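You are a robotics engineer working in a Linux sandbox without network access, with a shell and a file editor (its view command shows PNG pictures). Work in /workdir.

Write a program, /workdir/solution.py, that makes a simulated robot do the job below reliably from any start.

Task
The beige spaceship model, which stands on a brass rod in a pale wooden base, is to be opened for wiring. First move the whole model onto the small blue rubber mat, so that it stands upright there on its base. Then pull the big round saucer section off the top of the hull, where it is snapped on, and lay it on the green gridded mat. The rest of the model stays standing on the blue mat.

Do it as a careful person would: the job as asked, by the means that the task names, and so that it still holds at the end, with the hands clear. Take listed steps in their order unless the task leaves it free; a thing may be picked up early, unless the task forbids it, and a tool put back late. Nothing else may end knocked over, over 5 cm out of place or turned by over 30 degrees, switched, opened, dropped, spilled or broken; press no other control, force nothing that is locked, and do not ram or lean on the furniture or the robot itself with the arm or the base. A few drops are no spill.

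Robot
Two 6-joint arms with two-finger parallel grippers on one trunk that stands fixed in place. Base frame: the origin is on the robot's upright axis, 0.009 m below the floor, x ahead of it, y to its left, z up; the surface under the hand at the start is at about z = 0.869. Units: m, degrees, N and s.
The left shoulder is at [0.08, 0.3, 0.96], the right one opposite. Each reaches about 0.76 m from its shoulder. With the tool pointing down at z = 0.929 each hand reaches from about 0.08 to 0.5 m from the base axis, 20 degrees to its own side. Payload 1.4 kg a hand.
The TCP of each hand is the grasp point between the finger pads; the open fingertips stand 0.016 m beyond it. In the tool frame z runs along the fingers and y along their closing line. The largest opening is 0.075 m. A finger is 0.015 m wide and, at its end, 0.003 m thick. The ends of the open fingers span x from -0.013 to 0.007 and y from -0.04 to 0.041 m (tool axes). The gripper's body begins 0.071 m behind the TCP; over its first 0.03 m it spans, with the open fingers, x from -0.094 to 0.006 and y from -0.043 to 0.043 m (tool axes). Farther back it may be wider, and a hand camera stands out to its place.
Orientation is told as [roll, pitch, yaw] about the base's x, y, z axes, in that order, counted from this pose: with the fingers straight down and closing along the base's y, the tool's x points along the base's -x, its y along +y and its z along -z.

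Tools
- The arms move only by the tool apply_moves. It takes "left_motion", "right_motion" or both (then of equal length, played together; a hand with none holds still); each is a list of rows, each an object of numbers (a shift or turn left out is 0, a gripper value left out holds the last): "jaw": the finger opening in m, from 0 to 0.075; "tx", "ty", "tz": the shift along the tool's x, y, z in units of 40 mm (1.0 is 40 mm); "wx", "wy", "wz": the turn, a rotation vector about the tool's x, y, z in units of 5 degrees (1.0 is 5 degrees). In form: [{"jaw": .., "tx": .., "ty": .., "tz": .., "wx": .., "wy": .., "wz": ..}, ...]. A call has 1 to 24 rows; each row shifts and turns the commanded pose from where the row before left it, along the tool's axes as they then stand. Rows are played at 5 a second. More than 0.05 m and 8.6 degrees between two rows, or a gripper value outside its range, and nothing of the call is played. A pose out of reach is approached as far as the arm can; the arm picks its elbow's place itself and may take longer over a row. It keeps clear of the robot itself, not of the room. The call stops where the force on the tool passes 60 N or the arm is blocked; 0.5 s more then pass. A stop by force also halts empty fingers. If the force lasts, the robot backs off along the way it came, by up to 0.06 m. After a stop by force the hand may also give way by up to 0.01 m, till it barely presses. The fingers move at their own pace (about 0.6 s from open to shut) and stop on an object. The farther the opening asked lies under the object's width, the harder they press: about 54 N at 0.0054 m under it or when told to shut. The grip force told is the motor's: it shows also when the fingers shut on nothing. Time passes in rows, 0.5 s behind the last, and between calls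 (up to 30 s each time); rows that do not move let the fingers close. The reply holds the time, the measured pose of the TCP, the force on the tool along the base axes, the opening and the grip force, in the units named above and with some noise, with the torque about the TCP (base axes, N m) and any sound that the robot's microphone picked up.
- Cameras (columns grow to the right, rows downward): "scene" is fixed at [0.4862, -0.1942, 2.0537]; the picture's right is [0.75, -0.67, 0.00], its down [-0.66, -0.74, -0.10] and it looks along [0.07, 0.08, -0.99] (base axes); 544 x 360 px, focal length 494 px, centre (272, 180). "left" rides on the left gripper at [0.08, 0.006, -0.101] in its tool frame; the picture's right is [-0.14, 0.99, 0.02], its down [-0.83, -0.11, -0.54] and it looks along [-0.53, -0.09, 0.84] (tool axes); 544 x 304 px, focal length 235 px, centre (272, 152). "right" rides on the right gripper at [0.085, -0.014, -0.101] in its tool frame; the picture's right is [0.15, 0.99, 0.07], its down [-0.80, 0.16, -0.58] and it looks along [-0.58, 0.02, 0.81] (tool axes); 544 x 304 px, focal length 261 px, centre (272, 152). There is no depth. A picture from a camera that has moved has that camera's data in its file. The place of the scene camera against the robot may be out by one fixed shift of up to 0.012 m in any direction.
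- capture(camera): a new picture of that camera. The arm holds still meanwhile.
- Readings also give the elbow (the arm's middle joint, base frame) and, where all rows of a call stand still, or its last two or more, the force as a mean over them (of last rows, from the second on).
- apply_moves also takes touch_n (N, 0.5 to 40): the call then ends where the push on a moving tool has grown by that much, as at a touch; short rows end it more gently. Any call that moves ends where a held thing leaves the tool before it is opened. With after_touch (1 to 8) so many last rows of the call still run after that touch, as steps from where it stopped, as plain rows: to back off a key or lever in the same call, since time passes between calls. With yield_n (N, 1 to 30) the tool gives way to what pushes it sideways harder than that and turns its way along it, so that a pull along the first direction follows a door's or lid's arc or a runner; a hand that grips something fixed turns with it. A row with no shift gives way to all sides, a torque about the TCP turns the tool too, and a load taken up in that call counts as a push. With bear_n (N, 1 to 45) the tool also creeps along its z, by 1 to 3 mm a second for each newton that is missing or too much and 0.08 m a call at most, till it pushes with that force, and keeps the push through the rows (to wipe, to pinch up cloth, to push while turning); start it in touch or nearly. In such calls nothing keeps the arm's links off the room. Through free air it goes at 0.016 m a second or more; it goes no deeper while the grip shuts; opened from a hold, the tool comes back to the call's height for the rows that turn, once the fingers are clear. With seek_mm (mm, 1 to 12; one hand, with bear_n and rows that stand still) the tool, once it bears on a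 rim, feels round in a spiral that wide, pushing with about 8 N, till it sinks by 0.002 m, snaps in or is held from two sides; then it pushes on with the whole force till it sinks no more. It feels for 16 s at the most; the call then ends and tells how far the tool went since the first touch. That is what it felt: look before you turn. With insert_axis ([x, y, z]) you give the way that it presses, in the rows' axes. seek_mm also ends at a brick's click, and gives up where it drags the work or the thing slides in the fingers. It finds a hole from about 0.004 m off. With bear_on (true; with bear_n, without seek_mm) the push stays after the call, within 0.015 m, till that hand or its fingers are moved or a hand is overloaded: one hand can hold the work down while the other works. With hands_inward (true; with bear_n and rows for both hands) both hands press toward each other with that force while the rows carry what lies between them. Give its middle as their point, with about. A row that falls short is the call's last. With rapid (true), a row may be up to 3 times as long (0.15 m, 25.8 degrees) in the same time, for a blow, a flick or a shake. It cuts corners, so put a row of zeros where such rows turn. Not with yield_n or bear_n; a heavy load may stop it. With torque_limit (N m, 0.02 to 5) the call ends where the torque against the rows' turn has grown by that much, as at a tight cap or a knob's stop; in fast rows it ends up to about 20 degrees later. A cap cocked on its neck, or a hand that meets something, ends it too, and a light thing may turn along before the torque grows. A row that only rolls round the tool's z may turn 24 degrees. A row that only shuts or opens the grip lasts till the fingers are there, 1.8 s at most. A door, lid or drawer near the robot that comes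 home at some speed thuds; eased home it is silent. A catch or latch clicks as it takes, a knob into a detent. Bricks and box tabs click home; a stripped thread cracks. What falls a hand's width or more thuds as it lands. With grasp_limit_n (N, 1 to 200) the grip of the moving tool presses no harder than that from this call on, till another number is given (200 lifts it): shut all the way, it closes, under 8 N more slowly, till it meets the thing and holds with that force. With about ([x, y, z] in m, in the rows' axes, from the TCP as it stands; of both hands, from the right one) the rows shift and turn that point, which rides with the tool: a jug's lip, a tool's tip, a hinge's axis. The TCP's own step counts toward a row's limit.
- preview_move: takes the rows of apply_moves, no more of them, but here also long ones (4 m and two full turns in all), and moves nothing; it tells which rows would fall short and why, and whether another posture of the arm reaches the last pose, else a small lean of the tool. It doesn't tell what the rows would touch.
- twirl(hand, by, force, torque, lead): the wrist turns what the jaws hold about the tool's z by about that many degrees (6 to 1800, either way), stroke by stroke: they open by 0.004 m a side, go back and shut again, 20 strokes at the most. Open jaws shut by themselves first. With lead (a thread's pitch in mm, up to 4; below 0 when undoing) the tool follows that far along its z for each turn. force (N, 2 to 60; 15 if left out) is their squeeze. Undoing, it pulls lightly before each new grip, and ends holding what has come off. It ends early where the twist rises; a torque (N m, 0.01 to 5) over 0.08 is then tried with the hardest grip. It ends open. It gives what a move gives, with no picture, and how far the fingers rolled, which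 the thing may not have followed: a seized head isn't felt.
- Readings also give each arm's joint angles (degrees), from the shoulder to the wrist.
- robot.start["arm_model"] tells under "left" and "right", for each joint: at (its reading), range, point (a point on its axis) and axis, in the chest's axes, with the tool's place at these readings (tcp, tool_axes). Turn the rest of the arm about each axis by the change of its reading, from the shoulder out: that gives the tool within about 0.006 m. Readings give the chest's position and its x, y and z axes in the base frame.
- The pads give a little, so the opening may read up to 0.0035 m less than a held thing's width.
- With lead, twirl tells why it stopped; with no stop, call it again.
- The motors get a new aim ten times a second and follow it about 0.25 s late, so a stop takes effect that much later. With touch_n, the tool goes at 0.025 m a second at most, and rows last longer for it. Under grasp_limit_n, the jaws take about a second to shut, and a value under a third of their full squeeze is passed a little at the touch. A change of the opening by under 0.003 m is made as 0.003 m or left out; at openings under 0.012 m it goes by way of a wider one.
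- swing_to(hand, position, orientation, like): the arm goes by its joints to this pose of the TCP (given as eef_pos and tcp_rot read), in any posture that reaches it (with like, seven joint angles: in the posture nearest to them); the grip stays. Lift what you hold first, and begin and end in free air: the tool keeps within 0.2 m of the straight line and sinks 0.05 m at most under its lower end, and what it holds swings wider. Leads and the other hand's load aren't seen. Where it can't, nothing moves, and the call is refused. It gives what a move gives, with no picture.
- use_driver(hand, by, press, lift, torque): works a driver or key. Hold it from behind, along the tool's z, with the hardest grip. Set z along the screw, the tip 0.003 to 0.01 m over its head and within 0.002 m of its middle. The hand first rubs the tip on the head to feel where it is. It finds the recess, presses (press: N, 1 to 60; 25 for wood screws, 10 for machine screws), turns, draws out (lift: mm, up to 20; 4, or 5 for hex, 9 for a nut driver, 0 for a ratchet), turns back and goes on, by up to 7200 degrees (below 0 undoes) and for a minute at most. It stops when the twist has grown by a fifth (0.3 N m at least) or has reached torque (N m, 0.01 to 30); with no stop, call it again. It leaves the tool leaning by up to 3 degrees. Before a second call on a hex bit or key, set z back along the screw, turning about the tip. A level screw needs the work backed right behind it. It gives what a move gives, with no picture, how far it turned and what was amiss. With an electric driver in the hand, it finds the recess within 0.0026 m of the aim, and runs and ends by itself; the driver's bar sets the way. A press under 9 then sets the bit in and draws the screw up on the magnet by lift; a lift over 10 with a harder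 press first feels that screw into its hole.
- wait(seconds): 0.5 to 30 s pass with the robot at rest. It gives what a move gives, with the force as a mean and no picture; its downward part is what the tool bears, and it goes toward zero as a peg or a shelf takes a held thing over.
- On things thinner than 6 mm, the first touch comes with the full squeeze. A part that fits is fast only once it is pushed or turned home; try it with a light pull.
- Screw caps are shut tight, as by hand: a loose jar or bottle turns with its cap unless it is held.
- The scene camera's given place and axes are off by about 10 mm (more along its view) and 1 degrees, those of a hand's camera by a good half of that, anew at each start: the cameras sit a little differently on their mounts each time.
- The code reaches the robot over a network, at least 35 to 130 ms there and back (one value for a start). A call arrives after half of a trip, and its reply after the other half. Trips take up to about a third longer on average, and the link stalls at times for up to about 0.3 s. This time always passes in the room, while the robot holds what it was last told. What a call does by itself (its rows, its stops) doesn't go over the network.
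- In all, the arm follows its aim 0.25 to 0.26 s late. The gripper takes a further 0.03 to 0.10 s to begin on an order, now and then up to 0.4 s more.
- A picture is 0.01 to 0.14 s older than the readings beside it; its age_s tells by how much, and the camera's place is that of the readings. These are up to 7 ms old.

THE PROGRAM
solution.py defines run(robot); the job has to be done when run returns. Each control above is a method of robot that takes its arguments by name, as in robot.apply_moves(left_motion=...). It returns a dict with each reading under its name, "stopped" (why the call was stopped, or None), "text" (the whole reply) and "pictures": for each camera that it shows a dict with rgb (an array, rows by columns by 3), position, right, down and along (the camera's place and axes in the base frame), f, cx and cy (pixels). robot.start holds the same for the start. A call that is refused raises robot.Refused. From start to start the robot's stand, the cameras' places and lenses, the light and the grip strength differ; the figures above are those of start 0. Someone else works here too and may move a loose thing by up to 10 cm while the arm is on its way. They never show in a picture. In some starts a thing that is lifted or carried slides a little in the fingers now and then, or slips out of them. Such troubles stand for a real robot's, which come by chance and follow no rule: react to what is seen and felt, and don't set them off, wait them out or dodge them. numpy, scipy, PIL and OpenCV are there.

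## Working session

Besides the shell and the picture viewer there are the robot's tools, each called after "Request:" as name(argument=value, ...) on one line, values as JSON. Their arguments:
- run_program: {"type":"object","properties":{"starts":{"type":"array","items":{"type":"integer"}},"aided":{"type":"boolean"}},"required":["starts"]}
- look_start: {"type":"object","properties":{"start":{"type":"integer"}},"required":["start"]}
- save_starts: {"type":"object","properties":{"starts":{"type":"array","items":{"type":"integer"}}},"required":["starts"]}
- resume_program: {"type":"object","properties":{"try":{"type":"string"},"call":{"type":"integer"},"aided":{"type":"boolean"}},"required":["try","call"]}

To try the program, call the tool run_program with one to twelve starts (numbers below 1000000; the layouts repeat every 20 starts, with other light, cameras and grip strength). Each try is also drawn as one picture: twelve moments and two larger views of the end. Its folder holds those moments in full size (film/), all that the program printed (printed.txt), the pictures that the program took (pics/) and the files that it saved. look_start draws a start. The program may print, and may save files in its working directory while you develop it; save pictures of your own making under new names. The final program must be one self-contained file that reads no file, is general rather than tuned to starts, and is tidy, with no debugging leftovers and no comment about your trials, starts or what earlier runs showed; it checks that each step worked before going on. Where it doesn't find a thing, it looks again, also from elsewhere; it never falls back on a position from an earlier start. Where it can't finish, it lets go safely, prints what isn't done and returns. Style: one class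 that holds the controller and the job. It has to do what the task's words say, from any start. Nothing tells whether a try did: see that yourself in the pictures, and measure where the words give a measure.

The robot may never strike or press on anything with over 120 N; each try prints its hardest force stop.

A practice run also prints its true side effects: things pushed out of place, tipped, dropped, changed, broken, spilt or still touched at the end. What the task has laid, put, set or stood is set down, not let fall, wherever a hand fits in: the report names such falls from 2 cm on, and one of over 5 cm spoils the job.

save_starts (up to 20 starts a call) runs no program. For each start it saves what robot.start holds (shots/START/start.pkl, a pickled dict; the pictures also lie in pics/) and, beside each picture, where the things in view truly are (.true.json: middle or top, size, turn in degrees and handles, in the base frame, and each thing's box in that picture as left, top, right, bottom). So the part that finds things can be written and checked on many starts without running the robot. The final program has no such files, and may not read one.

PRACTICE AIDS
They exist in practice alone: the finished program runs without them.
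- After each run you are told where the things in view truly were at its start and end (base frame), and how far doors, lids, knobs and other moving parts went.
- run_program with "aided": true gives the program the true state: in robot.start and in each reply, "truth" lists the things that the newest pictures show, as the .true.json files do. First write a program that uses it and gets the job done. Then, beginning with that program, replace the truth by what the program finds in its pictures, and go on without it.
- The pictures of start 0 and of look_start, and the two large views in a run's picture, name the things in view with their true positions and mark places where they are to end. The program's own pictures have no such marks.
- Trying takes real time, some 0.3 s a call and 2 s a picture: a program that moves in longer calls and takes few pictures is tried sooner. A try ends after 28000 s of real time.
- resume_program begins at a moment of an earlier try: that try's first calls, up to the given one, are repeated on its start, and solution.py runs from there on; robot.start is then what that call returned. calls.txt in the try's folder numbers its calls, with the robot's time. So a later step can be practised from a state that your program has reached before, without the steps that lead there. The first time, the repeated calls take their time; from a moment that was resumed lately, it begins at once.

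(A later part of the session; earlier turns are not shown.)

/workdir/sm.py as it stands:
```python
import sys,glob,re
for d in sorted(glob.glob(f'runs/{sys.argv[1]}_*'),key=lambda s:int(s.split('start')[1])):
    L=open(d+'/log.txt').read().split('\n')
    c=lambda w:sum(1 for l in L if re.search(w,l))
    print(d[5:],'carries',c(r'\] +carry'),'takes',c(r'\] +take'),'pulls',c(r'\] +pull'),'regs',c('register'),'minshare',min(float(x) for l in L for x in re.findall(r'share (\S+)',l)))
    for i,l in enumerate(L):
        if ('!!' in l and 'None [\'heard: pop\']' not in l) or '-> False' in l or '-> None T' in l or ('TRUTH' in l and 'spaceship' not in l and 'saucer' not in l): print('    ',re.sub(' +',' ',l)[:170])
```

Request:
run_program(starts=[1,5,12,13,14,15,16,17], aided=true)

```text
start 1: the program ran to its end; ended at 196 s after 124 calls; force stops 0; side effects: none; picture: runs/017_start1/film.png
truly, at the start (base frame, m): spaceship model middle [0.73, 0.219, 1.032], turned -84.0 degrees; soldering mat top [0.497, 0.322, 0.862], turned -78.0 degrees; silicone soldering mat middle [0.497, 0.322, 0.862], turned -84.0 degrees; green work mat middle [0.466, -0.054, 0.861], turned -84.0 degrees; barrel plug middle [0.725, -0.4, 0.865], turned -149.0 degrees; blue led board middle [0.663, -0.518, 0.865], turned -62.0 degrees; black lead middle [0.719, -0.171, 0.863]; red lead middle [0.73, -0.174, 0.864]; long crocodile clip middle [0.753, -0.27, 0.862], turned -126.0 degrees; red clip lead middle [0.807, -0.17, 0.863]; wiring note middle [0.732, -0.017, 0.86], its own corners [[0.624, 0.036, 0.86], [0.64, -0.093, 0.86], [0.839, -0.069, 0.86], [0.823, 0.06, 0.86]], 100% lying open; red led board middle [0.68, -0.644, 0.865], turned -84.0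 degrees
truly, at the end (base frame, m): spaceship model middle [0.471, 0.345, 1.037], turned -54.0 degrees; strip of masking tape middle [0.412, 0.441, 1.207], turned -54.0 degrees; blue led board middle [0.663, -0.518, 0.865], turned -62.0 degrees
truly, parts that move: fine current knob turns from 0 (shut) to 300 (open) degrees: 0 at the start, 0 to 0 on the way, 0 at the end; current knob turns from 0 (shut) to 300 (open) degrees: 150 at the start, 150 to 150 on the way, 150 at the end; fine voltage knob turns from 0 (shut) to 300 (open) degrees: 0 at the start, 0 to 0 on the way, 0 at the end; voltage knob turns from 0 (shut) to 300 (open) degrees: 0 at the start, 0 to 0 on the way, 0 at the end; clamp lever turns from 0 (shut) to 42 (open) degrees: -0 at the start, -0 to -0 on the way, -0 at the end
True True
time 195.9

start 5: the program ran to its end; ended at 201 s after 127 calls; force stops 0; side effects: none; picture: runs/017_start5/film.png
truly, at the start (base frame, m): spaceship model middle [0.749, 0.19, 1.034], turned -88.0 degrees; soldering mat top [0.525, 0.31, 0.865], turned -82.0 degrees; silicone soldering mat middle [0.525, 0.31, 0.864], turned -88.0 degrees; green work mat middle [0.467, -0.062, 0.863], turned -88.0 degrees; red lead middle [0.718, -0.204, 0.865]; black lead middle [0.714, -0.19, 0.865]; long clip jaw middle [0.743, -0.214, 0.868], turned to -0.0 degrees (shut 0.0, open 22.0); long crocodile clip middle [0.755, -0.209, 0.864], turned -156.0 degrees; wiring note middle [0.734, -0.045, 0.862], its own corners [[0.631, 0.015, 0.862], [0.637, -0.115, 0.862], [0.837, -0.104, 0.862], [0.83, 0.025, 0.862]], 100% lying open; red clip lead middle [0.796, -0.135, 0.863]
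truly, at the end (base frame, m): spaceship model middle [0.504, 0.338, 1.039], turned -58.0 degrees; strip of masking tape middle [0.45, 0.438, 1.21], turned -58.0 degrees; fine enamelled wire middle [0.49, 0.312, 1.044]
truly, parts that move: long clip jaw turns from 0 (shut) to 22 (open) degrees: -0 at the start, -0 to -0 on the way, -0 at the end; heat dial turns from 0 (shut) to 270 (open) degrees: 0 at the start, 0 to 0 on the way, 0 at the end; fine current knob turns from 0 (shut) to 300 (open) degrees: 0 at the start, 0 to 0 on the way, 0 at the end; current knob turns from 0 (shut) to 300 (open) degrees: 150 at the start, 150 to 150 on the way, 150 at the end; fine voltage knob turns from 0 (shut) to 300 (open) degrees: 0 at the start, 0 to 0 on the way, 0 at the end; voltage knob turns from 0 (shut) to 300 (open) degrees: 0 at the start, 0 to 0 on the way, 0 at the end; power button slides from 0 (shut) to 4 (open) mm: -0 at the start, -0 to -0 on the way, -0 at the end; clamp lever turns from 0 (shut) to 42 (open) degrees: -0 at the start, -0 to -0 on the way, -0 at the end
True True
time 200.5

start 12: the program ran to its end; ended at 200 s after 120 calls; force stops 0; side effects: none; picture: runs/017_start12/film.png
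truly, at the start (base frame, m): spaceship model middle [0.734, -0.131, 1.039], turned -95.0 degrees; soldering mat top [0.526, 0.016, 0.87], turned -89.0 degrees; green work mat middle [0.422, -0.346, 0.868], turned -95.0 degrees; silicone soldering mat middle [0.526, 0.016, 0.869], turned -95.0 degrees; soft dusting brush middle [0.654, 0.486, 0.871], turned -86.0 degrees; black lead middle [0.647, -0.509, 0.87]; red lead middle [0.652, -0.519, 0.87]
truly, at the end (base frame, m): spaceship model middle [0.504, 0.043, 1.044], turned -55.0 degrees; saucer section middle [0.414, -0.348, 0.892], turned -69.0 degrees; green work mat middle [0.422, -0.346, 0.868], turned -95.0 degrees; soft dusting brush middle [0.654, 0.486, 0.871], turned -86.0 degrees
truly, parts that move: clamp lever turns from 0 (shut) to 42 (open) degrees: -0 at the start, -0 to -0 on the way, -0 at the end; current knob turns from 0 (shut) to 300 (open) degrees: 150 at the start, 150 to 150 on the way, 150 at the end; fine voltage knob turns from 0 (shut) to 300 (open) degrees: 0 at the start, 0 to 0 on the way, 0 at the end; voltage knob turns from 0 (shut) to 300 (open) degrees: 0 at the start, 0 to 0 on the way, 0 at the end; fine current knob turns from 0 (shut) to 300 (open) degrees: 0 at the start, 0 to 0 on the way, 0 at the end
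True True
time 200.3

start 13: the program ran to its end; ended at 229 s after 138 calls; force stops 0; side effects: none; picture: runs/017_start13/film.png
truly, at the start (base frame, m): spaceship model middle [0.705, 0.13, 1.025], turned -92.0 degrees; soldering mat top [0.488, 0.263, 0.856], turned -86.0 degrees; silicone soldering mat middle [0.488, 0.263, 0.855], turned -92.0 degrees; green work mat middle [0.408, -0.105, 0.854], turned -92.0 degrees; red lead middle [0.65, -0.262, 0.856]; black lead middle [0.648, -0.249, 0.856]; long crocodile clip middle [0.661, -0.275, 0.855], turned -98.0 degrees; barrel plug middle [0.618, -0.482, 0.858], turned -157.0 degrees; red clip lead middle [0.723, -0.205, 0.854]; wiring note middle [0.675, -0.103, 0.853], its own corners [[0.576, -0.038, 0.853], [0.575, -0.168, 0.853], [0.775, -0.169, 0.853], [0.776, -0.039, 0.853]], 100% lying open; soldering iron cord middle [0.791, -0.278, 0.892]; soldering iron middle [0.825, -0.265, 1.001], turned -92.0 degrees; heat dial middle [0.835, -0.268, 0.892], turned to 0.0 degrees (shut 0.0, open 270.0); red paint brush middle [0.666, 0.66, 0.857], turned -80.0 degrees; strip of masking tape middle [0.715, 0.243, 1.196], turned -92.0 degrees
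truly, at the end (base frame, m): spaceship model middle [0.462, 0.292, 1.03], turned -51.0 degrees; strip of masking tape middle [0.397, 0.385, 1.201], turned -51.0 degrees; barrel plug middle [0.618, -0.482, 0.858], turned -157.0 degrees; fine enamelled wire middle [0.451, 0.264, 1.035]
truly, parts that move: heat dial turns from 0 (shut) to 270 (open) degrees: 0 at the start, 0 to 0 on the way, 0 at the end; voltage knob turns from 0 (shut) to 300 (open) degrees: 0 at the start, 0 to 0 on the way, 0 at the end; fine voltage knob turns from 0 (shut) to 300 (open) degrees: 0 at the start, 0 to 0 on the way, 0 at the end; fine current knob turns from 0 (shut) to 300 (open) degrees: 0 at the start, 0 to 0 on the way, 0 at the end; current knob turns from 0 (shut) to 300 (open) degrees: 150 at the start, 150 to 150 on the way, 150 at the end; power button slides from 0 (shut) to 4 (open) mm: -0 at the start, -0 to -0 on the way, -0 at the end; clamp lever turns from 0 (shut) to 42 (open) degrees: -0 at the start, -0 to -0 on the way, -0 at the end
True True
time 228.9

start 14: the program ran to its end; ended at 224 s after 135 calls; force stops 0; side effects: none; picture: runs/017_start14/film.png
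truly, at the start (base frame, m): spaceship model middle [0.723, -0.114, 1.041], turned -95.0 degrees; soldering mat top [0.513, 0.03, 0.871], turned -89.0 degrees; green work mat middle [0.414, -0.334, 0.87], turned -95.0 degrees; silicone soldering mat middle [0.513, 0.03, 0.87], turned -95.0 degrees; soft dusting brush middle [0.629, 0.492, 0.872], turned -55.0 degrees; black lead middle [0.646, -0.49, 0.871]; red lead middle [0.647, -0.503, 0.871]
truly, at the end (base frame, m): spaceship model middle [0.491, 0.06, 1.045], turned -54.0 degrees; saucer section middle [0.41, -0.338, 0.894], turned -68.0 degrees; green work mat middle [0.414, -0.334, 0.87], turned -95.0 degrees; soft dusting brush middle [0.629, 0.492, 0.872], turned -55.0 degrees; red lead middle [0.647, -0.503, 0.871]; black lead middle [0.646, -0.49, 0.871]; barrel plug middle [0.605, -0.721, 0.874], turned -161.0 degrees; fine yellow wire middle [0.447, 0.133, 1.124]; strip of masking tape middle [0.431, 0.156, 1.216], turned -54.0 degrees
truly, parts that move: fine current knob turns from 0 (shut) to 300 (open) degrees: 0 at the start, 0 to 0 on the way, 0 at the end; current knob turns from 0 (shut) to 300 (open) degrees: 150 at the start, 150 to 150 on the way, 150 at the end; fine voltage knob turns from 0 (shut) to 300 (open) degrees: 0 at the start, 0 to 0 on the way, 0 at the end; voltage knob turns from 0 (shut) to 300 (open) degrees: 0 at the start, 0 to 0 on the way, 0 at the end; clamp lever turns from 0 (shut) to 42 (open) degrees: -0 at the start, -0 to -0 on the way, -0 at the end
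True True
time 223.8

start 15: the program ran to its end; ended at 233 s after 136 calls; force stops 0; side effects: none; picture: runs/017_start15/film.png
truly, at the start (base frame, m): spaceship model middle [0.735, -0.141, 1.03], turned -87.0 degrees; soldering mat top [0.507, -0.028, 0.86], turned -81.0 degrees; green work mat middle [0.459, -0.401, 0.859], turned -87.0 degrees; soft dusting brush middle [0.572, 0.395, 0.861], turned -64.0 degrees; red paint brush middle [0.598, 0.421, 0.861], turned -63.0 degrees; silicone soldering mat middle [0.507, -0.028, 0.859], turned -87.0 degrees; wiring note middle [0.726, -0.376, 0.857], its own corners [[0.621, -0.319, 0.857], [0.631, -0.449, 0.857], [0.831, -0.434, 0.857], [0.821, -0.304, 0.857]], 100% lying open; sanding block middle [0.601, 0.589, 0.872], turned -87.0 degrees; black lead middle [0.707, -0.53, 0.861]; red lead middle [0.71, -0.541, 0.861]; long crocodile clip middle [0.723, -0.592, 0.86], turned -118.0 degrees; long clip jaw middle [0.717, -0.604, 0.864], turned to -0.0 degrees (shut 0.0, open 22.0)
truly, at the end (base frame, m): spaceship model middle [0.486, -0.002, 1.034], turned -47.0 degrees; soldering mat top [0.508, -0.028, 0.86], turned -81.0 degrees; saucer section middle [0.454, -0.417, 0.883], turned -74.0 degrees; green work mat middle [0.46, -0.401, 0.859], turned -87.0 degrees
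truly, parts that move: long clip jaw turns from 0 (shut) to 22 (open) degrees: -0 at the start, -0 to -0 on the way, -0 at the end; clamp lever turns from 0 (shut) to 42 (open) degrees: -0 at the start, -0 to -0 on the way, -0 at the end
True False
time 233.1

start 16: the program ran to its end; ended at 235 s after 146 calls; force stops 0; side effects: none; picture: runs/017_start16/film.png
truly, at the start (base frame, m): spaceship model middle [0.743, -0.084, 1.037], turned -94.0 degrees; soldering mat top [0.533, 0.059, 0.868], turned -88.0 degrees; green work mat middle [0.435, -0.305, 0.866], turned -94.0 degrees; silicone soldering mat middle [0.533, 0.059, 0.867], turned -94.0 degrees; soft dusting brush middle [0.66, 0.529, 0.868], turned -73.0 degrees; red paint brush middle [0.737, 0.495, 0.868], turned -94.0 degrees; wiring note middle [0.703, -0.316, 0.865], its own corners [[0.607, -0.246, 0.865], [0.599, -0.375, 0.865], [0.799, -0.387, 0.865], [0.806, -0.257, 0.865]], 100% lying open; black lead middle [0.663, -0.466, 0.868]; red lead middle [0.663, -0.48, 0.868]; ribbed paint test plate middle [0.815, 0.462, 0.867], turned -107.0 degrees
truly, at the end (base frame, m): spaceship model middle [0.509, 0.088, 1.042], turned -54.0 degrees; saucer section middle [0.426, -0.315, 0.89], turned -62.0 degrees; green work mat middle [0.435, -0.305, 0.866], turned -94.0 degrees; blue led board middle [0.512, -0.804, 0.869], turned -141.0 degrees; strip of masking tape middle [0.448, 0.183, 1.213], turned -54.0 degrees; red lead middle [0.663, -0.48, 0.868]; barrel plug middle [0.627, -0.692, 0.87], turned -159.0 degrees; black lead middle [0.663, -0.466, 0.868]; soft dusting brush middle [0.66, 0.529, 0.868], turned -73.0 degrees
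truly, parts that move: fine current knob turns from 0 (shut) to 300 (open) degrees: 0 at the start, 0 to 0 on the way, 0 at the end; current knob turns from 0 (shut) to 300 (open) degrees: 150 at the start, 150 to 150 on the way, 150 at the end; fine voltage knob turns from 0 (shut) to 300 (open) degrees: 0 at the start, 0 to 0 on the way, 0 at the end; voltage knob turns from 0 (shut) to 300 (open) degrees: 0 at the start, 0 to 0 on the way, 0 at the end; clamp lever turns from 0 (shut) to 42 (open) degrees: -0 at the start, -0 to -0 on the way, -0 at the end
True True
time 235.3

start 17: the program ran to its end; ended at 230 s after 132 calls; force stops 0; side effects: none; picture: runs/017_start17/film.png
truly, at the start (base frame, m): spaceship model middle [0.745, -0.131, 1.031], turned -96.0 degrees; soldering mat top [0.54, 0.02, 0.861], turned -90.0 degrees; green work mat middle [0.429, -0.34, 0.86], turned -96.0 degrees; wiring note middle [0.696, -0.361, 0.858], its own corners [[0.603, -0.287, 0.858], [0.59, -0.416, 0.858], [0.79, -0.435, 0.858], [0.802, -0.306, 0.858]], 100% lying open; silicone soldering mat middle [0.54, 0.02, 0.861], turned -96.0 degrees; black lead middle [0.651, -0.509, 0.862]; red lead middle [0.657, -0.517, 0.862]; red clip lead middle [0.723, -0.464, 0.86]; grey plastic strip middle [0.84, -0.36, 0.859], turned -105.0 degrees; black banana plug middle [0.843, -0.385, 0.881], turned -96.0 degrees
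truly, at the end (base frame, m): spaceship model middle [0.519, 0.05, 1.036], turned -56.0 degrees; soldering mat top [0.541, 0.02, 0.861], turned -90.0 degrees; saucer section middle [0.421, -0.343, 0.884], turned -66.0 degrees; green work mat middle [0.429, -0.34, 0.86], turned -96.0 degrees; black lead middle [0.651, -0.509, 0.862]; red lead middle [0.657, -0.517, 0.862]; barrel plug middle [0.607, -0.733, 0.864], turned -161.0 degrees
truly, parts that move: clamp lever turns from 0 (shut) to 42 (open) degrees: -0 at the start, -0 to -0 on the way, -0 at the end; fine current knob turns from 0 (shut) to 300 (open) degrees: 0 at the start, 0 to 0 on the way, 0 at the end; current knob turns from 0 (shut) to 300 (open) degrees: 150 at the start, 150 to 150 on the way, 150 at the end; fine voltage knob turns from 0 (shut) to 300 (open) degrees: 0 at the start, 0 to 0 on the way, 0 at the end; voltage knob turns from 0 (shut) to 300 (open) degrees: 0 at the start, 0 to 0 on the way, 0 at the end
True False
time 229.5
```

```bash
cd /workdir; python3 sm.py 017; tail -14 runs/017_start15/log.txt | cut -c1-170;  tail -14 runs/017_start17/log.txt | grep see_| cut -c1-170; sed -n '/ carry /,/=let_go/p' runs/017_start16/log.txt | grep -v -e TRUTH -e ' fit ' -e see_mat| cut -c1-190 | sed 's/track right H.*-> H/track H/' | head -50
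```

```text
017_start1 carries 1 takes 3 pulls 1 regs 14 minshare 0.09
017_start5 carries 1 takes 3 pulls 1 regs 14 minshare 0.16
017_start12 carries 1 takes 3 pulls 1 regs 14 minshare 0.25
     [ 1] move left T[0.306 0.3 1.113][-179.5 0.1 180. ] 0.040 -> False err[ 3. 0. -0.][-0. -0.7 0. ] F[1.2 0.7 0.9] w0.0751 g0.0
     [ 4] move right T[ 0.238 -0.461 1.114][179.8 0.5 179.8] 0.040 -> False err[ 1. -0. -0.][-0.1 -0.2 0.1] F[ 0.1 0.1 -0.7] w0.0751 g0.0
     [110] !! None ["right hand out of reach, approached as far as the arm can: row 9 (row 9: the arm would meet the robot's body; short by 0.003 m and 0.0 degrees)"]
     [110] move right H[ 0.273 -0.362 0.919]az9 dip22.0 0.012 -> False err[0. 0. 0.][0. 0. 0.] F[ 1.1 -3. 0.5] w0.0621 g0.2
017_start13 carries 1 takes 3 pulls 1 regs 16 minshare 0.13
017_start14 carries 1 takes 3 pulls 1 regs 14 minshare 0.19
     [ 1] move left T[0.306 0.301 1.113][179.8 0.1 179.9] 0.040 -> False err[ 2. 1. -0.][-0. -0.5 0.1] F[ 0.7 -0.2 1.8] w0.0749 g0.0
     [ 4] move right T[ 0.236 -0.463 1.115][-179.4 -0.1 179.7] 0.040 -> False err[ 1. -1. -0.][-0.2 -0.3 0.1] F[-1.7 0.9 -0.8] w0.0749 g0.0
     [125] !! None ["right hand out of reach, approached as far as the arm can: row 9 (row 9: the arm would meet the robot's body; short by 0.005 m and 0.0 degrees)"]
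     [125] move right H[ 0.267 -0.352 0.923]az10 dip22.0 0.012 -> False err[0. 0. 0.][0. 0. 0.] F[ 2. -0.3 -1.9] w0.0619 g0.1
017_start15 carries 1 takes 3 pulls 1 regs 14 minshare 0.0
     [127] see_saucer scene ns -> False T[ 0.462 -0.398 0.885][0. 0. 0.]
     [131] see_saucer scene ns -> False T[ 0.462 -0.398 0.885][0. 0. 0.]
     [133] see_saucer left ns -> False T[ 0.462 -0.398 0.885][0. 0. 0.]
017_start16 carries 1 takes 3 pulls 1 regs 16 minshare 0.18
017_start17 carries 1 takes 3 pulls 1 regs 14 minshare 0.0
     [125] see_saucer scene ns -> False T[ 0.431 -0.337 0.886][0. 0. 0.]
     [129] see_saucer scene ns -> False T[ 0.431 -0.337 0.886][0. 0. 0.]
[133]   fit T[ 0.462 -0.398  0.885][0. 0. 0.] share 0.00 moved[0. 0. 0.][0. 0. 0.] 
[133]   search T[0.614 0.559 0.894][ 0.7  9.8 12.8] share 0.51
[133]  see_saucer left ns -> False T[ 0.462 -0.398  0.885][0. 0. 0.]
[134]  travel left [ 35. -25. 105.  60.  90.   0.] -> True err[-0.  1.  0.][ 0.3 -0.3 -0.2] F[-0.5  1.9 -1.6] w0.0748 g0.0
[135]   fit T[ 0.617 -0.099  1.244][ -2.6  -3.1 -48.6] share 0.13 moved[ 5. 12. 13.][-4.  -0.1 -2.4] 
[135]   fit T[ 0.457 -0.4    0.884][7.1 2.1 4.6] share 0.54 moved[-5. -1. -1.][7.  2.4 4.4] 
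[135]   search T[ 0.418 -0.327  0.898][1.1 0.3 9.7] share 0.64
[135]  see_saucer left ns -> True T[ 0.418 -0.327  0.898][1.1 0.3 9.7]
[135] =survey -> None 
[135] park right
[135] =park -> True 
[135] park left
[136]  travel left [-50. -45. 145.  10.  90.   0.] -> True err[1. 1. 3.][ 0.2  0.1 -0.1] F[ 2.4 -0.3  0.7] w0.0748 g0.1
[136] =park -> True 
[129]  see_saucer scene ns -> False T[ 0.431 -0.337  0.886][0. 0. 0.]
[131]  see_saucer left ns -> True T[0.771 0.575 0.879][-0.4  6.4 -0.5]
[ 31]  carry right -54.690
[ 31]   lift right
[ 32]    bear right 5.000 -> True err[ 1. -1.  5.][-0.6 -0.3  0.2] F[-2.  -0.7 -2.3] w0.0093 g48.8
[ 33]    bear right 6.000 -> True err[ 0. -0.  6.][-0.4 -0.5  0.2] F[-4.5 -1.9 -3.3] w0.0093 g48.8
[ 34]    bear right 7.000 -> True err[ 1. -1.  7.][-0.3 -0.8  0.2] F[-6.9 -2.1 -5.5] w0.0093 g48.6
[ 35]    bear right 8.000 -> True err[ 1. -0. 11.][ 0.4 -1.9  0.1] F[-6.  -1.7 -7.4] w0.0093 g48.6
[ 36]    bear right 9.000 -> True err[ 2. -0. 19.][ 1.3 -3.5  0.1] F[ 1.7 -0.6 -5.4] w0.0093 g48.5
[ 37]    move right H[ 0.76  -0.143  1.094]az-20 dip0.1 0.006 7.500 -> True err[ 1. -2. 17.][ 1.2 -3.  -0. ] F[-0.6 -0.9 -8. ] w0.0093 g49.0
[ 37]   =lift -> True 
[ 38]   track H[0.004 0.011 0.206]az75 dip-0.4 T[ 0.76  -0.134  0.904][  2.5   2.  -94.9] bench 0.8623 vs true [ 7. -1.  0.] yaw -94.0 tilt 3 foot [
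[ 40]   settle right 0.005 -> True err[ 1. -0.  1.][ 0.1 -0.3  0.2] F[-4.8 -2.5 -6.5] w0.0093 g49.5
[ 41]   move right H[ 0.728 -0.108  1.098]az-13 dip-0.4 0.012 -> True err[  6.   1. -22.][-0.4  1.9 -0.2] F[10.1  4.  -5.3] w0.0093 g48.7
[ 42]   track H[0.002 0.007 0.207]az75 dip-0.2 T[ 0.721 -0.105  0.87 ][ -1.6  -0.2 -88.6] bench 0.8623 vs true [ 3.  2. -3.] yaw -88.0 tilt 2 foot [
[ 43]   settle right 0.005 -> True err[-0. -1. -0.][ 0.2  0.3 -0.1] F[10.2  4.  -4. ] w0.0093 g49.0
[ 44]   move right H[ 0.696 -0.075  1.099]az-6 dip-0.2 0.012 -> True err[ 1.  1. -3.][-0.2  0.3 -0.2] F[ 8.   2.6 -5.3] w0.0093 g49.1
[ 45]   track H[0.002 0.005 0.207]az75 dip-0.2 T[ 0.69  -0.074  0.889][ -0.3  -0.1 -82. ] bench 0.8623 vs true [ 4.  2. -4.] yaw -82.0 tilt 0 foot [
[ 45]   settle right 0.005 -> True err[ 1.  1. -3.][-0.2  0.3 -0.2] F[ 8.   2.6 -5.3] w0.0093 g49.1
[ 46]   move right H[ 0.662 -0.043  1.099]az0 dip-0.2 0.012 -> True err[ 1.  2. -3.][-0.1  0.2 -0. ] F[ 7.5  2.8 -6.4] w0.0093 g49.3
[ 47]   track H[0.002 0.004 0.207]az75 dip-0.2 T[ 0.659 -0.041  0.889][ -0.1   0.  -75.1] bench 0.8623 vs true [ 7.  3. -4.] yaw -75.0 tilt 0 foot [
[ 47]   settle right 0.005 -> True err[ 1.  2. -3.][-0.1  0.2 -0. ] F[ 7.5  2.8 -6.4] w0.0093 g49.3
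[ 48]   move right H[ 0.629 -0.011  1.099]az7 dip-0.2 0.012 -> True err[ 1.  1. -2.][-0.2  0.3 -0.3] F[ 6.9  4.4 -5.2] w0.0093 g48.9
[ 49]   track H[0.002 0.003 0.207]az75 dip-0.2 T[ 0.625 -0.01   0.89 ][ -0.3   0.  -68.5] bench 0.8623 vs true [ 7.  4. -4.] yaw -68.0 tilt 0 foot [
[ 49]   settle right 0.005 -> True err[ 1.  1. -2.][-0.2  0.3 -0.3] F[ 6.9  4.4 -5.2] w0.0093 g48.9
[ 50]   move right H[0.594 0.02  1.099]az14 dip-0.2 0.012 -> True err[ 1.  1. -2.][-0.3  0.2 -0.3] F[ 5.6  4.7 -6.1] w0.0093 g48.7
[ 51]   track H[0.002 0.003 0.207]az75 dip-0.2 T[0.591 0.02  0.891][ -0.4  -0.2 -61.8] bench 0.8623 vs true [ 7.  4. -4.] yaw -61.0 tilt 0 foot [0.8
[ 51]   settle right 0.005 -> True err[ 1.  1. -2.][-0.3  0.2 -0.3] F[ 5.6  4.7 -6.1] w0.0093 g48.7
[ 52]   move right H[0.56  0.051 1.099]az21 dip-0.2 0.012 -> True err[ 2.  0. -1.][-0.1  0.  -0.5] F[ 8.9  7.8 -4.7] w0.0093 g48.6
[ 53]   track H[0.002 0.002 0.208]az75 dip-0.3 T[0.558 0.051 0.89 ][ -0.2  -0.1 -55.2] bench 0.8623 vs true [ 7.  5. -5.] yaw -55.0 tilt 0 foot [0.8
[ 54]   move right H[0.56  0.05  1.075]az21 dip-0.3 0.004 -> True err[-1. -1. 11.][ 0.5 -0.7 -0.2] F[ 2.2  1.  -4.6] w0.0093 g48.9
[ 56]   settle right 0.006 -> True err[-1.  0.  2.][ 0.2 -0.3 -0. ] F[-0.3 -1.4 -3.4] w0.0093 g48.9
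[ 56]  =carry -> H[0.002 0.002 0.208]az75 dip-0.3 
[ 56]  set_down right H[0.002 0.002 0.208]az75 dip-0.3
[ 57]   move right H[0.56  0.05  1.073]az21 dip-0.3 0.004 0.000 -> True err[-1. -1. -5.][-0.2  0.9 -0.3] F[-0.5 -1.4 -1. ] w0.0093 g49.0
[ 58]   track H[0.002 0.002 0.207]az75 dip-0.1 T[0.554 0.05  0.86 ][ -0.7   0.3 -54.8] bench 0.8623 vs true [ 8.  5. -9.] yaw -54.0 tilt 0 foot [0.8
[ 58]  =set_down -> None 
[ 58]  let_go right H[0.004 0.011 0.202]az75 dip-0.0
[ 59]   set_jaw right 0.034 24 -> True err[-1. -0. -5.][-0.2  0.9 -0.3] F[-1.9 -1.2 -0.4] w0.0341 g0.0
[ 60]   move right H[0.565 0.053 1.067]az20 dip-0.0 0.008 -> True err[-2. -0. -0.][-0.4  0.   0.2] F[-3.7 -2.6 -0.4] w0.0341 g0.1
[ 60]   settle right 0.005 -> True err[-2. -0. -0.][-0.4  0.   0.2] F[-3.7 -2.6 -0.4] w0.0341 g0.1
[ 61]   move right H[0.453 0.012 1.067]az20 dip-0.0 0.015 -> True err[ 2.  1. -5.][-0.8  0.5  0. ] F[ 3.4  3.5 -0.6] w0.0341 g0.1
[ 62]   set_jaw right 0.075 -> True err[ 2.  0. -4.][-0.8  0.5  0. ] F[1.5 3.  0.4] w0.075 g0.0
[ 62]  =let_go -> None 
```

```bash
cd /workdir && wc -l main.py dbg.py && sed -n 1,420p main.py
```

```text
 1179 main.py
   89 dbg.py
 1268 total
"""Stand the spaceship model on the blue mat, pull its saucer off and lay that on the green mat.

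Poses are 4 x 4 matrices in the base frame; units are m, degrees and N. The model's own frame has
its origin on the bench under the rod, x toward the saucer and z up.
"""
import re
from itertools import product
from types import SimpleNamespace

import cv2
import numpy as np
from scipy.linalg import block_diag
from scipy.optimize import minimize
from scipy.spatial import ConvexHull
from scipy.spatial.transform import Rotation

SIDES = ("left", "right")
OTHER = {"left": "right", "right": "left"}
UP = np.array([0.0, 0.0, 1.0])
JOINTS = [0, 1, 3, 4, 5, 6]              # the third of the seven angles read is a dummy
BENCH_GUESS = 0.862                      # where the search begins; the height is then measured
BENCH_AREA = ((0.2, 1.0), (-0.7, 0.7))
SEEN = 0.56                              # share of an outline that a picture has to bear out

OPEN = 0.075
AJAR = 0.034                             # opened wider, the fingers' roots would hook the wire loop
ROD_GRIP = 50
SAUCER_GRIP = 24                         # thin plastic: it does not stand the full squeeze
SAUCER_WEIGHT = 1.0
MOST_PULL = 24
CARRY_HEIGHT = 0.03
STANDOFF = 0.12                          # a grasp is begun and ended this far back
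RIM_STANDOFF = 0.085                     # this far back, the fingers are clear of the saucer
RIM_GRIP = 0.069                         # from the saucer's middle to the TCP
RIM_ROLL = {"left": -90, "right": 90}    # one finger over the rim and one under it
ROD_HEIGHT = 0.202
ROD_ANGLES = (60, 65, 55, 70, 75, 50, 80, 85, 90)  # to the hull's axis: these lead through the loop

MAT_SIZES = {"blue": (0.19, 0.11, 0.005), "green": (0.30, 0.22, 0.003)}
BASE_TURN = 111.8                        # the wooden base's long side, from the hull's axis
MIDDLE = np.array([-0.02, -0.008, 0.0])  # between the middles of the base and of the whole model
SEAT = np.array([0.113, 0.0, 0.368])     # the saucer's middle while it is snapped on


# ---------------------------------------------------------------- geometry

def pose(position=(0, 0, 0), axes=None):
    T = np.eye(4)
    T[:3, 3] = position
    if axes is not None:
        T[:3, :3] = axes
    return T


def turn(axis, degrees):
    return pose(axes=Rotation.from_euler(axis, degrees, degrees=True).as_matrix())


def apply(T, points):
    return np.asarray(points, float) @ T[:3, :3].T + T[:3, 3]


def heading(vector):
    return np.degrees(np.arctan2(vector[1], vector[0]))


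def wrap(degrees, period=360):
    return (degrees + period / 2) % period - period / 2


def upright(T):
    return pose(T[:3, 3]) @ turn("z", heading(T[:, 0]))


def difference(A, B):
    """The shift and the rotation vector (radians) that lead from pose A to pose B."""
    return np.r_[B[:3, 3] - A[:3, 3], Rotation.from_matrix(B[:3, :3] @ A[:3, :3].T).as_rotvec()]


def apart(A, B):
    """The distance and the angle between two poses."""
    step = difference(A, B)
    return np.array([np.linalg.norm(step[:3]), np.degrees(np.linalg.norm(step[3:]))])


def displaced(T, step, pivot):
    """A pose turned about the pivot and then shifted; step is as difference gives it."""
    return pose(pivot + step[:3], Rotation.from_rotvec(step[3:]).as_matrix()) @ pose(-pivot) @ T


def between(A, B, share):
    return displaced(A, share * difference(A, B), A[:3, 3])


def grasp_at(point, azimuth, beyond, dip=0, roll=0):
    """The tool aimed at a point, dip degrees under level, with its TCP that far beyond the point."""
    return (pose(point) @ turn("z", azimuth) @ pose((beyond, 0, 0))
            @ turn("y", 90 + dip) @ turn("z", roll))


def backed(T, distance):
    """The tool drawn back on the level."""
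    return pose(-distance * turn("z", heading(T[:, 2]))[:3, 0]) @ T


def raised(T, height):
    return pose(height * UP) @ T


def at_height(T, z):
    return raised(T, z - T[2, 3])


def way_in(T):
    """Poses on the way to a grasp, from its end."""
    return [backed(T, distance) for distance in (0, STANDOFF / 2, STANDOFF)]


def way_up(T):
    """Poses that take the saucer up from its seat and clear of the hull."""
    return [raised(backed(T, distance), 0.055) for distance in (0.04, STANDOFF)]


def ring(centre, radius):
    angles = np.arange(16) * np.pi / 8
    return centre + radius * np.c_[np.cos(angles), np.sin(angles), np.zeros(16)]


def box(xs, ys, zs):
    return np.array(list(product(xs, ys, zs)), float)


# ---------------------------------------------------------------- shapes

def shape_of(solids, lines=()):
    """Convex solids (by their corners) and closed lines on them, each with the way it faces."""
    return SimpleNamespace(
        solids=solids, lines=lines, corners=np.vstack(solids + [line for line, _ in lines]),
        faces=[np.unique(ConvexHull(solid).equations.round(6), axis=0) for solid in solids])


def rod_at(height):
    """The rod's middle at a height: it leans a little."""
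    return np.array([0.009, -0.03, 0.0]) * (0.28 - height) + height * UP


def hull_parts():
    base = apply(pose((0.0015, -0.0085, 0)) @ turn("z", BASE_TURN),
                 box((-0.1055, 0.1055), (-0.057, 0.057), (0, 0.07)))
    rod = np.vstack([ring(rod_at(z), 0.005) for z in np.linspace(0.07, 0.288, 6)])
    angles = np.linspace(0, np.pi, 13)
    across, down = (np.sign(v) * np.abs(v) ** 0.8 for v in (np.cos(angles), np.sin(angles)))
    hull = np.vstack([np.c_[np.full(13, x), width * across, 0.343 - depth * down] for x, width, depth in (
        (-0.2055, 0.02, 0.0225), (-0.16, 0.03, 0.032), (-0.11, 0.033, 0.043), (-0.055, 0.038, 0.0515),
        (0, 0.04, 0.055), (0.055, 0.039, 0.0535), (0.109, 0.031, 0.043))])
    wings = np.vstack([box((x,), (-y, y), (0.341, 0.343))
                       for x, y in ((-0.001, 0.035), (-0.036, 0.072), (-0.087, 0.0685), (-0.181, 0.024))])
    tape = box((-0.198, -0.143), (-0.01, 0.014), (0.343,))[[0, 1, 3, 2]]
    collar = ring(rod_at(0.288), 0.01)
    return [rod, base, hull, wings], [(base[[1, 3, 7, 5]], UP), (tape, UP), (collar, -UP)]


def saucer_parts(middle):
    def rings(*profile):
        return [ring(middle + z * UP, radius) for radius, z in profile]

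    lens = rings((0.111, -0.0035), (0.111, 0.005), (0.07, -0.013), (0.07, 0.0125), (0.03, -0.0205), (0.03, 0.0195))
    dome = rings((0.03, 0.0195), (0.03, 0.0205), (0.015, 0.027))
    band = rings((0.0845, 0.008), (0.0755, 0.01))
    return [np.vstack(lens), np.vstack(dome)], [(line, UP) for line in band]


def whole_parts():
    neck = box((0.004, 0.085), (-0.031, 0.031), (0.343, 0.36))
    (hull, hull_lines), (saucer, saucer_lines) = hull_parts(), saucer_parts(SEAT)
    return hull + saucer + [neck], hull_lines + saucer_lines


def hand_solids(opening):
    """What the gripper covers in its own camera's picture, in the tool frame."""
    y = opening / 2
    finger = np.vstack([box((-0.01, 0.007), (y, y + 0.003), (0.016,)),
                        box((-0.055, 0.007), (y, y + 0.024), (-0.053,)),
                        box((-0.07, 0.007), (y, y + 0.024), (-0.071, -0.09))])
    return [finger, finger * (1, -1, 1), box((-0.094, 0.008), (-0.05, 0.05), (-0.1, -0.071))]


HULL = shape_of(*hull_parts())
WHOLE = shape_of(*whole_parts())
SAUCER = shape_of(*saucer_parts(np.zeros(3)))
WIRE = shape_of([box((-0.118, 0.033), (-0.044, 0), (0.1, 0.3)), box((-0.215, -0.08), (-0.005, 0.005), (0.235, 0.3))])
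FINGER_EDGE = np.array([(-0.0655, 0.038, -0.071), (-0.0067, 0.038, 0.0135), (0.0074, 0.038, 0.0135),
                        (0.0074, 0.04, 0.0135), (0.0074, 0.045, -0.014), (0.0074, 0.0613, -0.054),
                        (0.0074, 0.0613, -0.071), (0.0074, 0.038, -0.071)])
FINGERS = shape_of([], [(FINGER_EDGE * (1, sign, 1), np.array([1.0, 0, 0])) for sign in (1, -1)])
HAND_BALLS = np.array(  # x, y, z and radius, in the tool frame: fingers, rail, motors and camera
    [(x, y * sign, z, r) for sign in (1, -1) for x, y, z, r in (
        (-0.003, 0.038, 0.009, 0.008), (-0.012, 0.04, -0.022, 0.015),
        (-0.012, 0.046, -0.06, 0.018), (-0.05, 0.046, -0.06, 0.018))]
    + [(x, y, -0.09, 0.02) for x in (-0.012, -0.044, -0.076) for y in (-0.044, -0.015, 0.015, 0.044)]
    + [(-0.044, 0, -0.13, 0.035), (-0.044, 0, -0.17, 0.04), (0.04, 0, -0.125, 0.012), (0.088, 0, -0.11, 0.022)])


def hidden_by(shape, points, eye):
    """Which points lie behind one of the shape's solids, as seen from the eye."""
    hidden = np.zeros(len(points), bool)
    for faces in shape.faces:
        rate = (eye - points) @ faces[:, :3].T
        cross = -(points @ faces[:, :3].T + faces[:, 3] + 0.0015) / np.where(np.abs(rate) < 1e-9, 1e-9, rate)
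        hidden |= np.where(rate < 0, cross, 0).max(1, initial=0) < np.where(rate < 0, 1, cross).min(1, initial=1)
    return hidden


def obstacle(shape, T):
    """The face planes of a shape's solids in the base frame."""
    return [faces @ np.linalg.inv(T) for faces in shape.faces]


# ---------------------------------------------------------------- pictures

def camera_pose(picture):
    axes = Rotation.from_matrix(np.c_[picture["right"], picture["down"], picture["along"]])
    return pose(picture["position"], axes.as_matrix())


def view_of(picture, camera):
    """A picture with its camera's pose, its edges and a mask of the part that may be used."""
    rgb = np.asarray(picture["rgb"], np.float32) / 255
    lab = cv2.GaussianBlur(cv2.cvtColor(rgb, cv2.COLOR_RGB2Lab), (0, 0), 0.9)
    gx, gy = (cv2.Sobel(lab, cv2.CV_32F, *order, scale=0.125) for order in ((1, 0), (0, 1)))
    power = (gx * gx + gy * gy).sum(2)
    noise = float(np.clip(4 * np.percentile(power, 30), 0.1, 1.5))
    # Edge directions are kept as doubled angles, so that polarity and contrast hardly matter.
    grain = np.dstack([(gx * gx - gy * gy).sum(2), 2 * (gx * gy).sum(2)]) / (power + noise)[..., None]
    free = np.zeros(power.shape, np.uint8)
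    free[2:-2, 2:-2] = 1
    return SimpleNamespace(rgb=rgb, grain=grain, contrast=np.sqrt(power), free=free, f=picture["f"],
                           eye=camera[:3, 3], axes=camera[:3, :3],
                           centre=np.float32([picture["cx"], picture["cy"]]) - 0.5)


def project(view, points):
    local = (points - view.eye) @ view.axes
    return view.centre + view.f * local[..., :2] / np.maximum(local[..., 2:], 0.005)


def depth_of(view, points):
    return (points - view.eye) @ view.axes[:, 2]


def sample(image, pixels, how=cv2.INTER_LINEAR):
    return cv2.remap(image, np.ascontiguousarray(pixels, np.float32), None, how)


def without(view, solids, margin=3):
    """The view with the part masked that some solids cover."""
    free = view.free.copy()
    for solid in solids:
        ahead = solid[depth_of(view, solid) > 0.005]
        if len(ahead) > 2:
            border = cv2.convexHull(project(view, ahead).round().astype(np.int32))
            cv2.fillConvexPoly(free, border, 0)
            cv2.polylines(free, [border], True, 0, 2 * margin)
    return SimpleNamespace(**{**vars(view), "free": free})


def outline(view, shape, T, step):
    """Points every few pixels along those edges of a shape that the view would show."""
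    corners, eye = apply(T, shape.corners), apply(np.linalg.inv(T), view.eye)
    pixels, depth = project(view, corners), depth_of(view, corners)
    loops, first = [], 0
    for solid in shape.solids:
        ids = first + np.flatnonzero(depth[first:first + len(solid)] > 0.01)
        if len(ids) > 2:
            loops.append(ids[cv2.convexHull(pixels[ids].astype(np.float32), returnPoints=False)[:, 0]])
        first += len(solid)
    for line, facing in shape.lines:
        ids, ray = first + np.arange(len(line)), eye - line.mean(0)
        if ray @ facing > 0.15 * np.linalg.norm(ray) and depth[ids].min() > 0.01:
            loops.append(ids)
        first += len(line)
    points, along = [np.zeros((0, 3))], [np.zeros((0, 2))]
    for loop in loops:
        lengths = np.linalg.norm(pixels[np.roll(loop, -1)] - pixels[loop], axis=1)
        ends = np.cumsum(lengths)
        at = np.arange(step / 2, ends[-1], step)
        k = np.searchsorted(ends, at)
        a, b, s = loop[k], np.roll(loop, -1)[k], 1 - (ends[k] - at) / lengths[k]
        s = s * depth[a] / (s * depth[a] + (1 - s) * depth[b])
        points.append(corners[a] + s[:, None] * (corners[b] - corners[a]))
        along.append(pixels[b] - pixels[a])
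    points, along = np.vstack(points), np.vstack(along)
    pixels = project(view, points)
    keep = (np.abs(pixels - view.centre) < view.centre + 40).all(1)
    keep[keep] = ~hidden_by(shape, apply(np.linalg.inv(T), points[keep]), eye)
    angle = np.arctan2(along[keep, 0], -along[keep, 1])
    return SimpleNamespace(points=points[keep], pixels=pixels[keep], normal=np.c_[np.cos(angle), np.sin(angle)],
                           grain=np.c_[np.cos(2 * angle), np.sin(2 * angle)])


def match(view, edge, reach):
    """For each outline point, the distance to a like edge in the picture, and the belief in it."""
    offsets = np.arange(-np.ceil(2.5 * reach) - 1, np.ceil(2.5 * reach) + 1.1, 0.5)
    across = edge.pixels[:, None] + offsets[:, None] * edge.normal[:, None]
    likeness = np.maximum((sample(view.grain, across) * edge.grain[:, None]).sum(2), 0)
    likeness *= sample(view.free, across, cv2.INTER_NEAREST)
    contrast = sample(view.contrast, across, cv2.INTER_CUBIC)
    peak = (contrast[:, 1:-1] >= contrast[:, 2:]) & (contrast[:, 1:-1] > contrast[:, :-2])
    weight = (likeness ** 3 * np.sqrt(np.clip(contrast, 0, 6)))[:, 1:-1] * peak
    weight *= np.exp(-0.5 * (offsets[1:-1] / reach) ** 2)
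    total = weight.sum(1)
    return weight @ offsets[1:-1] / (total + 1e-9), total / (total + 0.15)


def soft_edges(view, blur):
    return cv2.GaussianBlur(view.grain * view.free[..., None], (0, 0), blur)


def agreement(view, field, edge, steps, pivot):
    """How well an outline lies on the picture's edges after each of many displacements."""
    every = 1 + len(edge.points) // 220
    levers = (edge.points[::every] - pivot).T.astype(np.float32)
    turns = (view.axes.T @ Rotation.from_rotvec(steps[:, 3:]).as_matrix()).astype(np.float32)
    local = turns @ levers + ((pivot + steps[:, :3] - view.eye) @ view.axes).astype(np.float32)[..., None]
    pixels = (view.f * local[:, :2] / np.maximum(local[:, 2:], 0.005)).transpose(0, 2, 1) + view.centre
    found = sample(field, pixels).reshape(len(steps), -1)
    return found @ edge.grain[::every].astype(np.float32).ravel() / levers.shape[1]


def refine(view, shape, T, guess, pivot, spread):
    """Draw a pose onto the edges near it."""
    for reach in (3, 2, 2, 1.4, 1.4, 1, 1, 1, 1):
        edge = outline(view, shape, T, 3)
        if len(edge.points) < 10:
            break
        gap, belief = match(view, edge, reach)
        slope = np.stack([((project(view, edge.points + 1e-4 * axis) - edge.pixels) * edge.normal).sum(1)
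                          for axis in np.eye(3)], 1) * 1e4
        J = np.c_[slope, np.cross(edge.points - pivot, slope)] * spread
        drift = difference(pose(pivot), T @ np.linalg.inv(guess) @ pose(pivot)) / spread
        W = J.T * belief / (2 * reach ** 2)
        T = displaced(T, spread * np.linalg.solve(W @ J + np.eye(6), W @ gap - drift), pivot)
    return T


def support(view, shape, T):
    """The evidence for a pose, and the share of its visible outline that the picture bears out."""
    edge = outline(view, shape, T, 3)
    if len(edge.points) < 10:
        return 0.0, 0.0
    matched = match(view, edge, 1)[1].sum()
    visible = int(sample(view.free, edge.pixels[None], cv2.INTER_NEAREST).sum())
    return matched - 0.25 * visible, matched / max(visible, 180)


def likeliest(view, shape, poses):
    """The pose with the most evidence, and the share of its outline that is borne out."""
    (_, share), T = max(((support(view, shape, T), T) for T in poses), key=lambda item: item[0])
    return T, share


def fit(view, shape, guess, pivot, shift, swing):
    """The likeliest pose near a guess that may be out by shift, and by swing about the pivot."""
    spread = np.r_[np.ones(3) * shift, np.ones(3) * np.radians(swing)]
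    edge = outline(view, shape, guess, 6)
    if len(edge.points) < 15:
        return guess, 0.0
    random = np.random.default_rng(0)
    draws = random.normal(size=(12000, 6))
    for blur, keep, scatter in ((3.5, 120, 0.25), (2.2, 80, 0.12), (1.2, 300, 0)):
        score = agreement(view, soft_edges(view, blur), edge, draws * spread, pivot)
        draws = draws[np.argsort(0.003 * (draws ** 2).sum(1) - score)[:keep]]
        if scatter:
            draws = np.vstack([draws, np.repeat(draws, 50, 0) + scatter * random.normal(size=(50 * keep, 6))])
    results = [refine(view, shape, guess, guess, pivot, spread)]
    while len(draws) and len(results) < 7:
        results.append(refine(view, shape, displaced(guess, draws[0] * spread, pivot), guess, pivot, spread))
        draws = draws[np.linalg.norm(draws - draws[0], axis=1) > 0.8]
    return likeliest(view, shape, results)


def search(view, shape, height, headings, tilt):
    """The likeliest pose of a shape anywhere on the bench."""
    field, tile = soft_edges(view, 3), 0.2
    offsets = np.linspace(-tile / 2, tile / 2, 19)
    steps = np.c_[box(offsets, offsets, (0,)), np.zeros((len(offsets) ** 2, 3))]
    found = []
    for x, y in product(*(np.arange(low + tile / 2, high, tile) for low, high in BENCH_AREA)):
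        here = []
        for azimuth in headings:
            T = pose((x, y, height)) @ turn("z", azimuth)
            edge = outline(view, shape, T, 12)
            if len(edge.points) > 25:
                score = agreement(view, field, edge, steps, T[:3, 3]) * np.sqrt(len(edge.points))
                here.append((score.max(), pose(steps[score.argmax(), :3]) @ T))
        found += sorted(here, key=lambda item: -item[0])[:3]
    best = sorted(found, key=lambda item: -item[0])[:6]
    fits = [fit(view, shape, T, apply(T, shape.corners.mean(0)), 0.014, (tilt, tilt, 5))[0] for _, T in best]
    return likeliest(view, shape, fits) if fits else (None, 0.0)


def find_mat(view, colour, height, known):
    """A mat's place, heading and scale from the pixels of its colour; None where it isn't seen.

    Masked pixels count neither way, so a known mat is kept as long as nothing speaks against it.
    """
    red, green, blue = np.log(cv2.GaussianBlur(view.rgb, (0, 0), 0.7) + 0.02).transpose(2, 0, 1)
    margins = ((blue - red - 0.2, green - red - 0.05, blue - green) if colour == "blue"
               else (green - red - 0.02, green - blue - 0.04, 2 * green - red - blue - 0.2))
    cell, corner = 0.004, np.array([low for low, _ in BENCH_AREA])
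    x, y = np.meshgrid(*(np.arange(low, high, cell) for low, high in BENCH_AREA))
    votes = sample(np.clip(np.min(margins, axis=0) / 0.05, -1, 1) * view.free,
                   project(view, np.dstack([x, y, np.full(x.shape, height)])))
    size = np.array(MAT_SIZES[colour][:2])

    def cover(mat, x, y):
        c, s = np.cos(np.radians(mat[2])), np.sin(np.radians(mat[2]))
        u, v = c * (x - mat[0]) + s * (y - mat[1]), c * (y - mat[1]) - s * (x - mat[0])
        return np.prod([np.clip((half - np.abs(w)) / cell + 0.5, 0, 1)
                        for half, w in zip(mat[3] * size / 2, (u, v))], axis=0) * cell ** 2 / size.prod()
```

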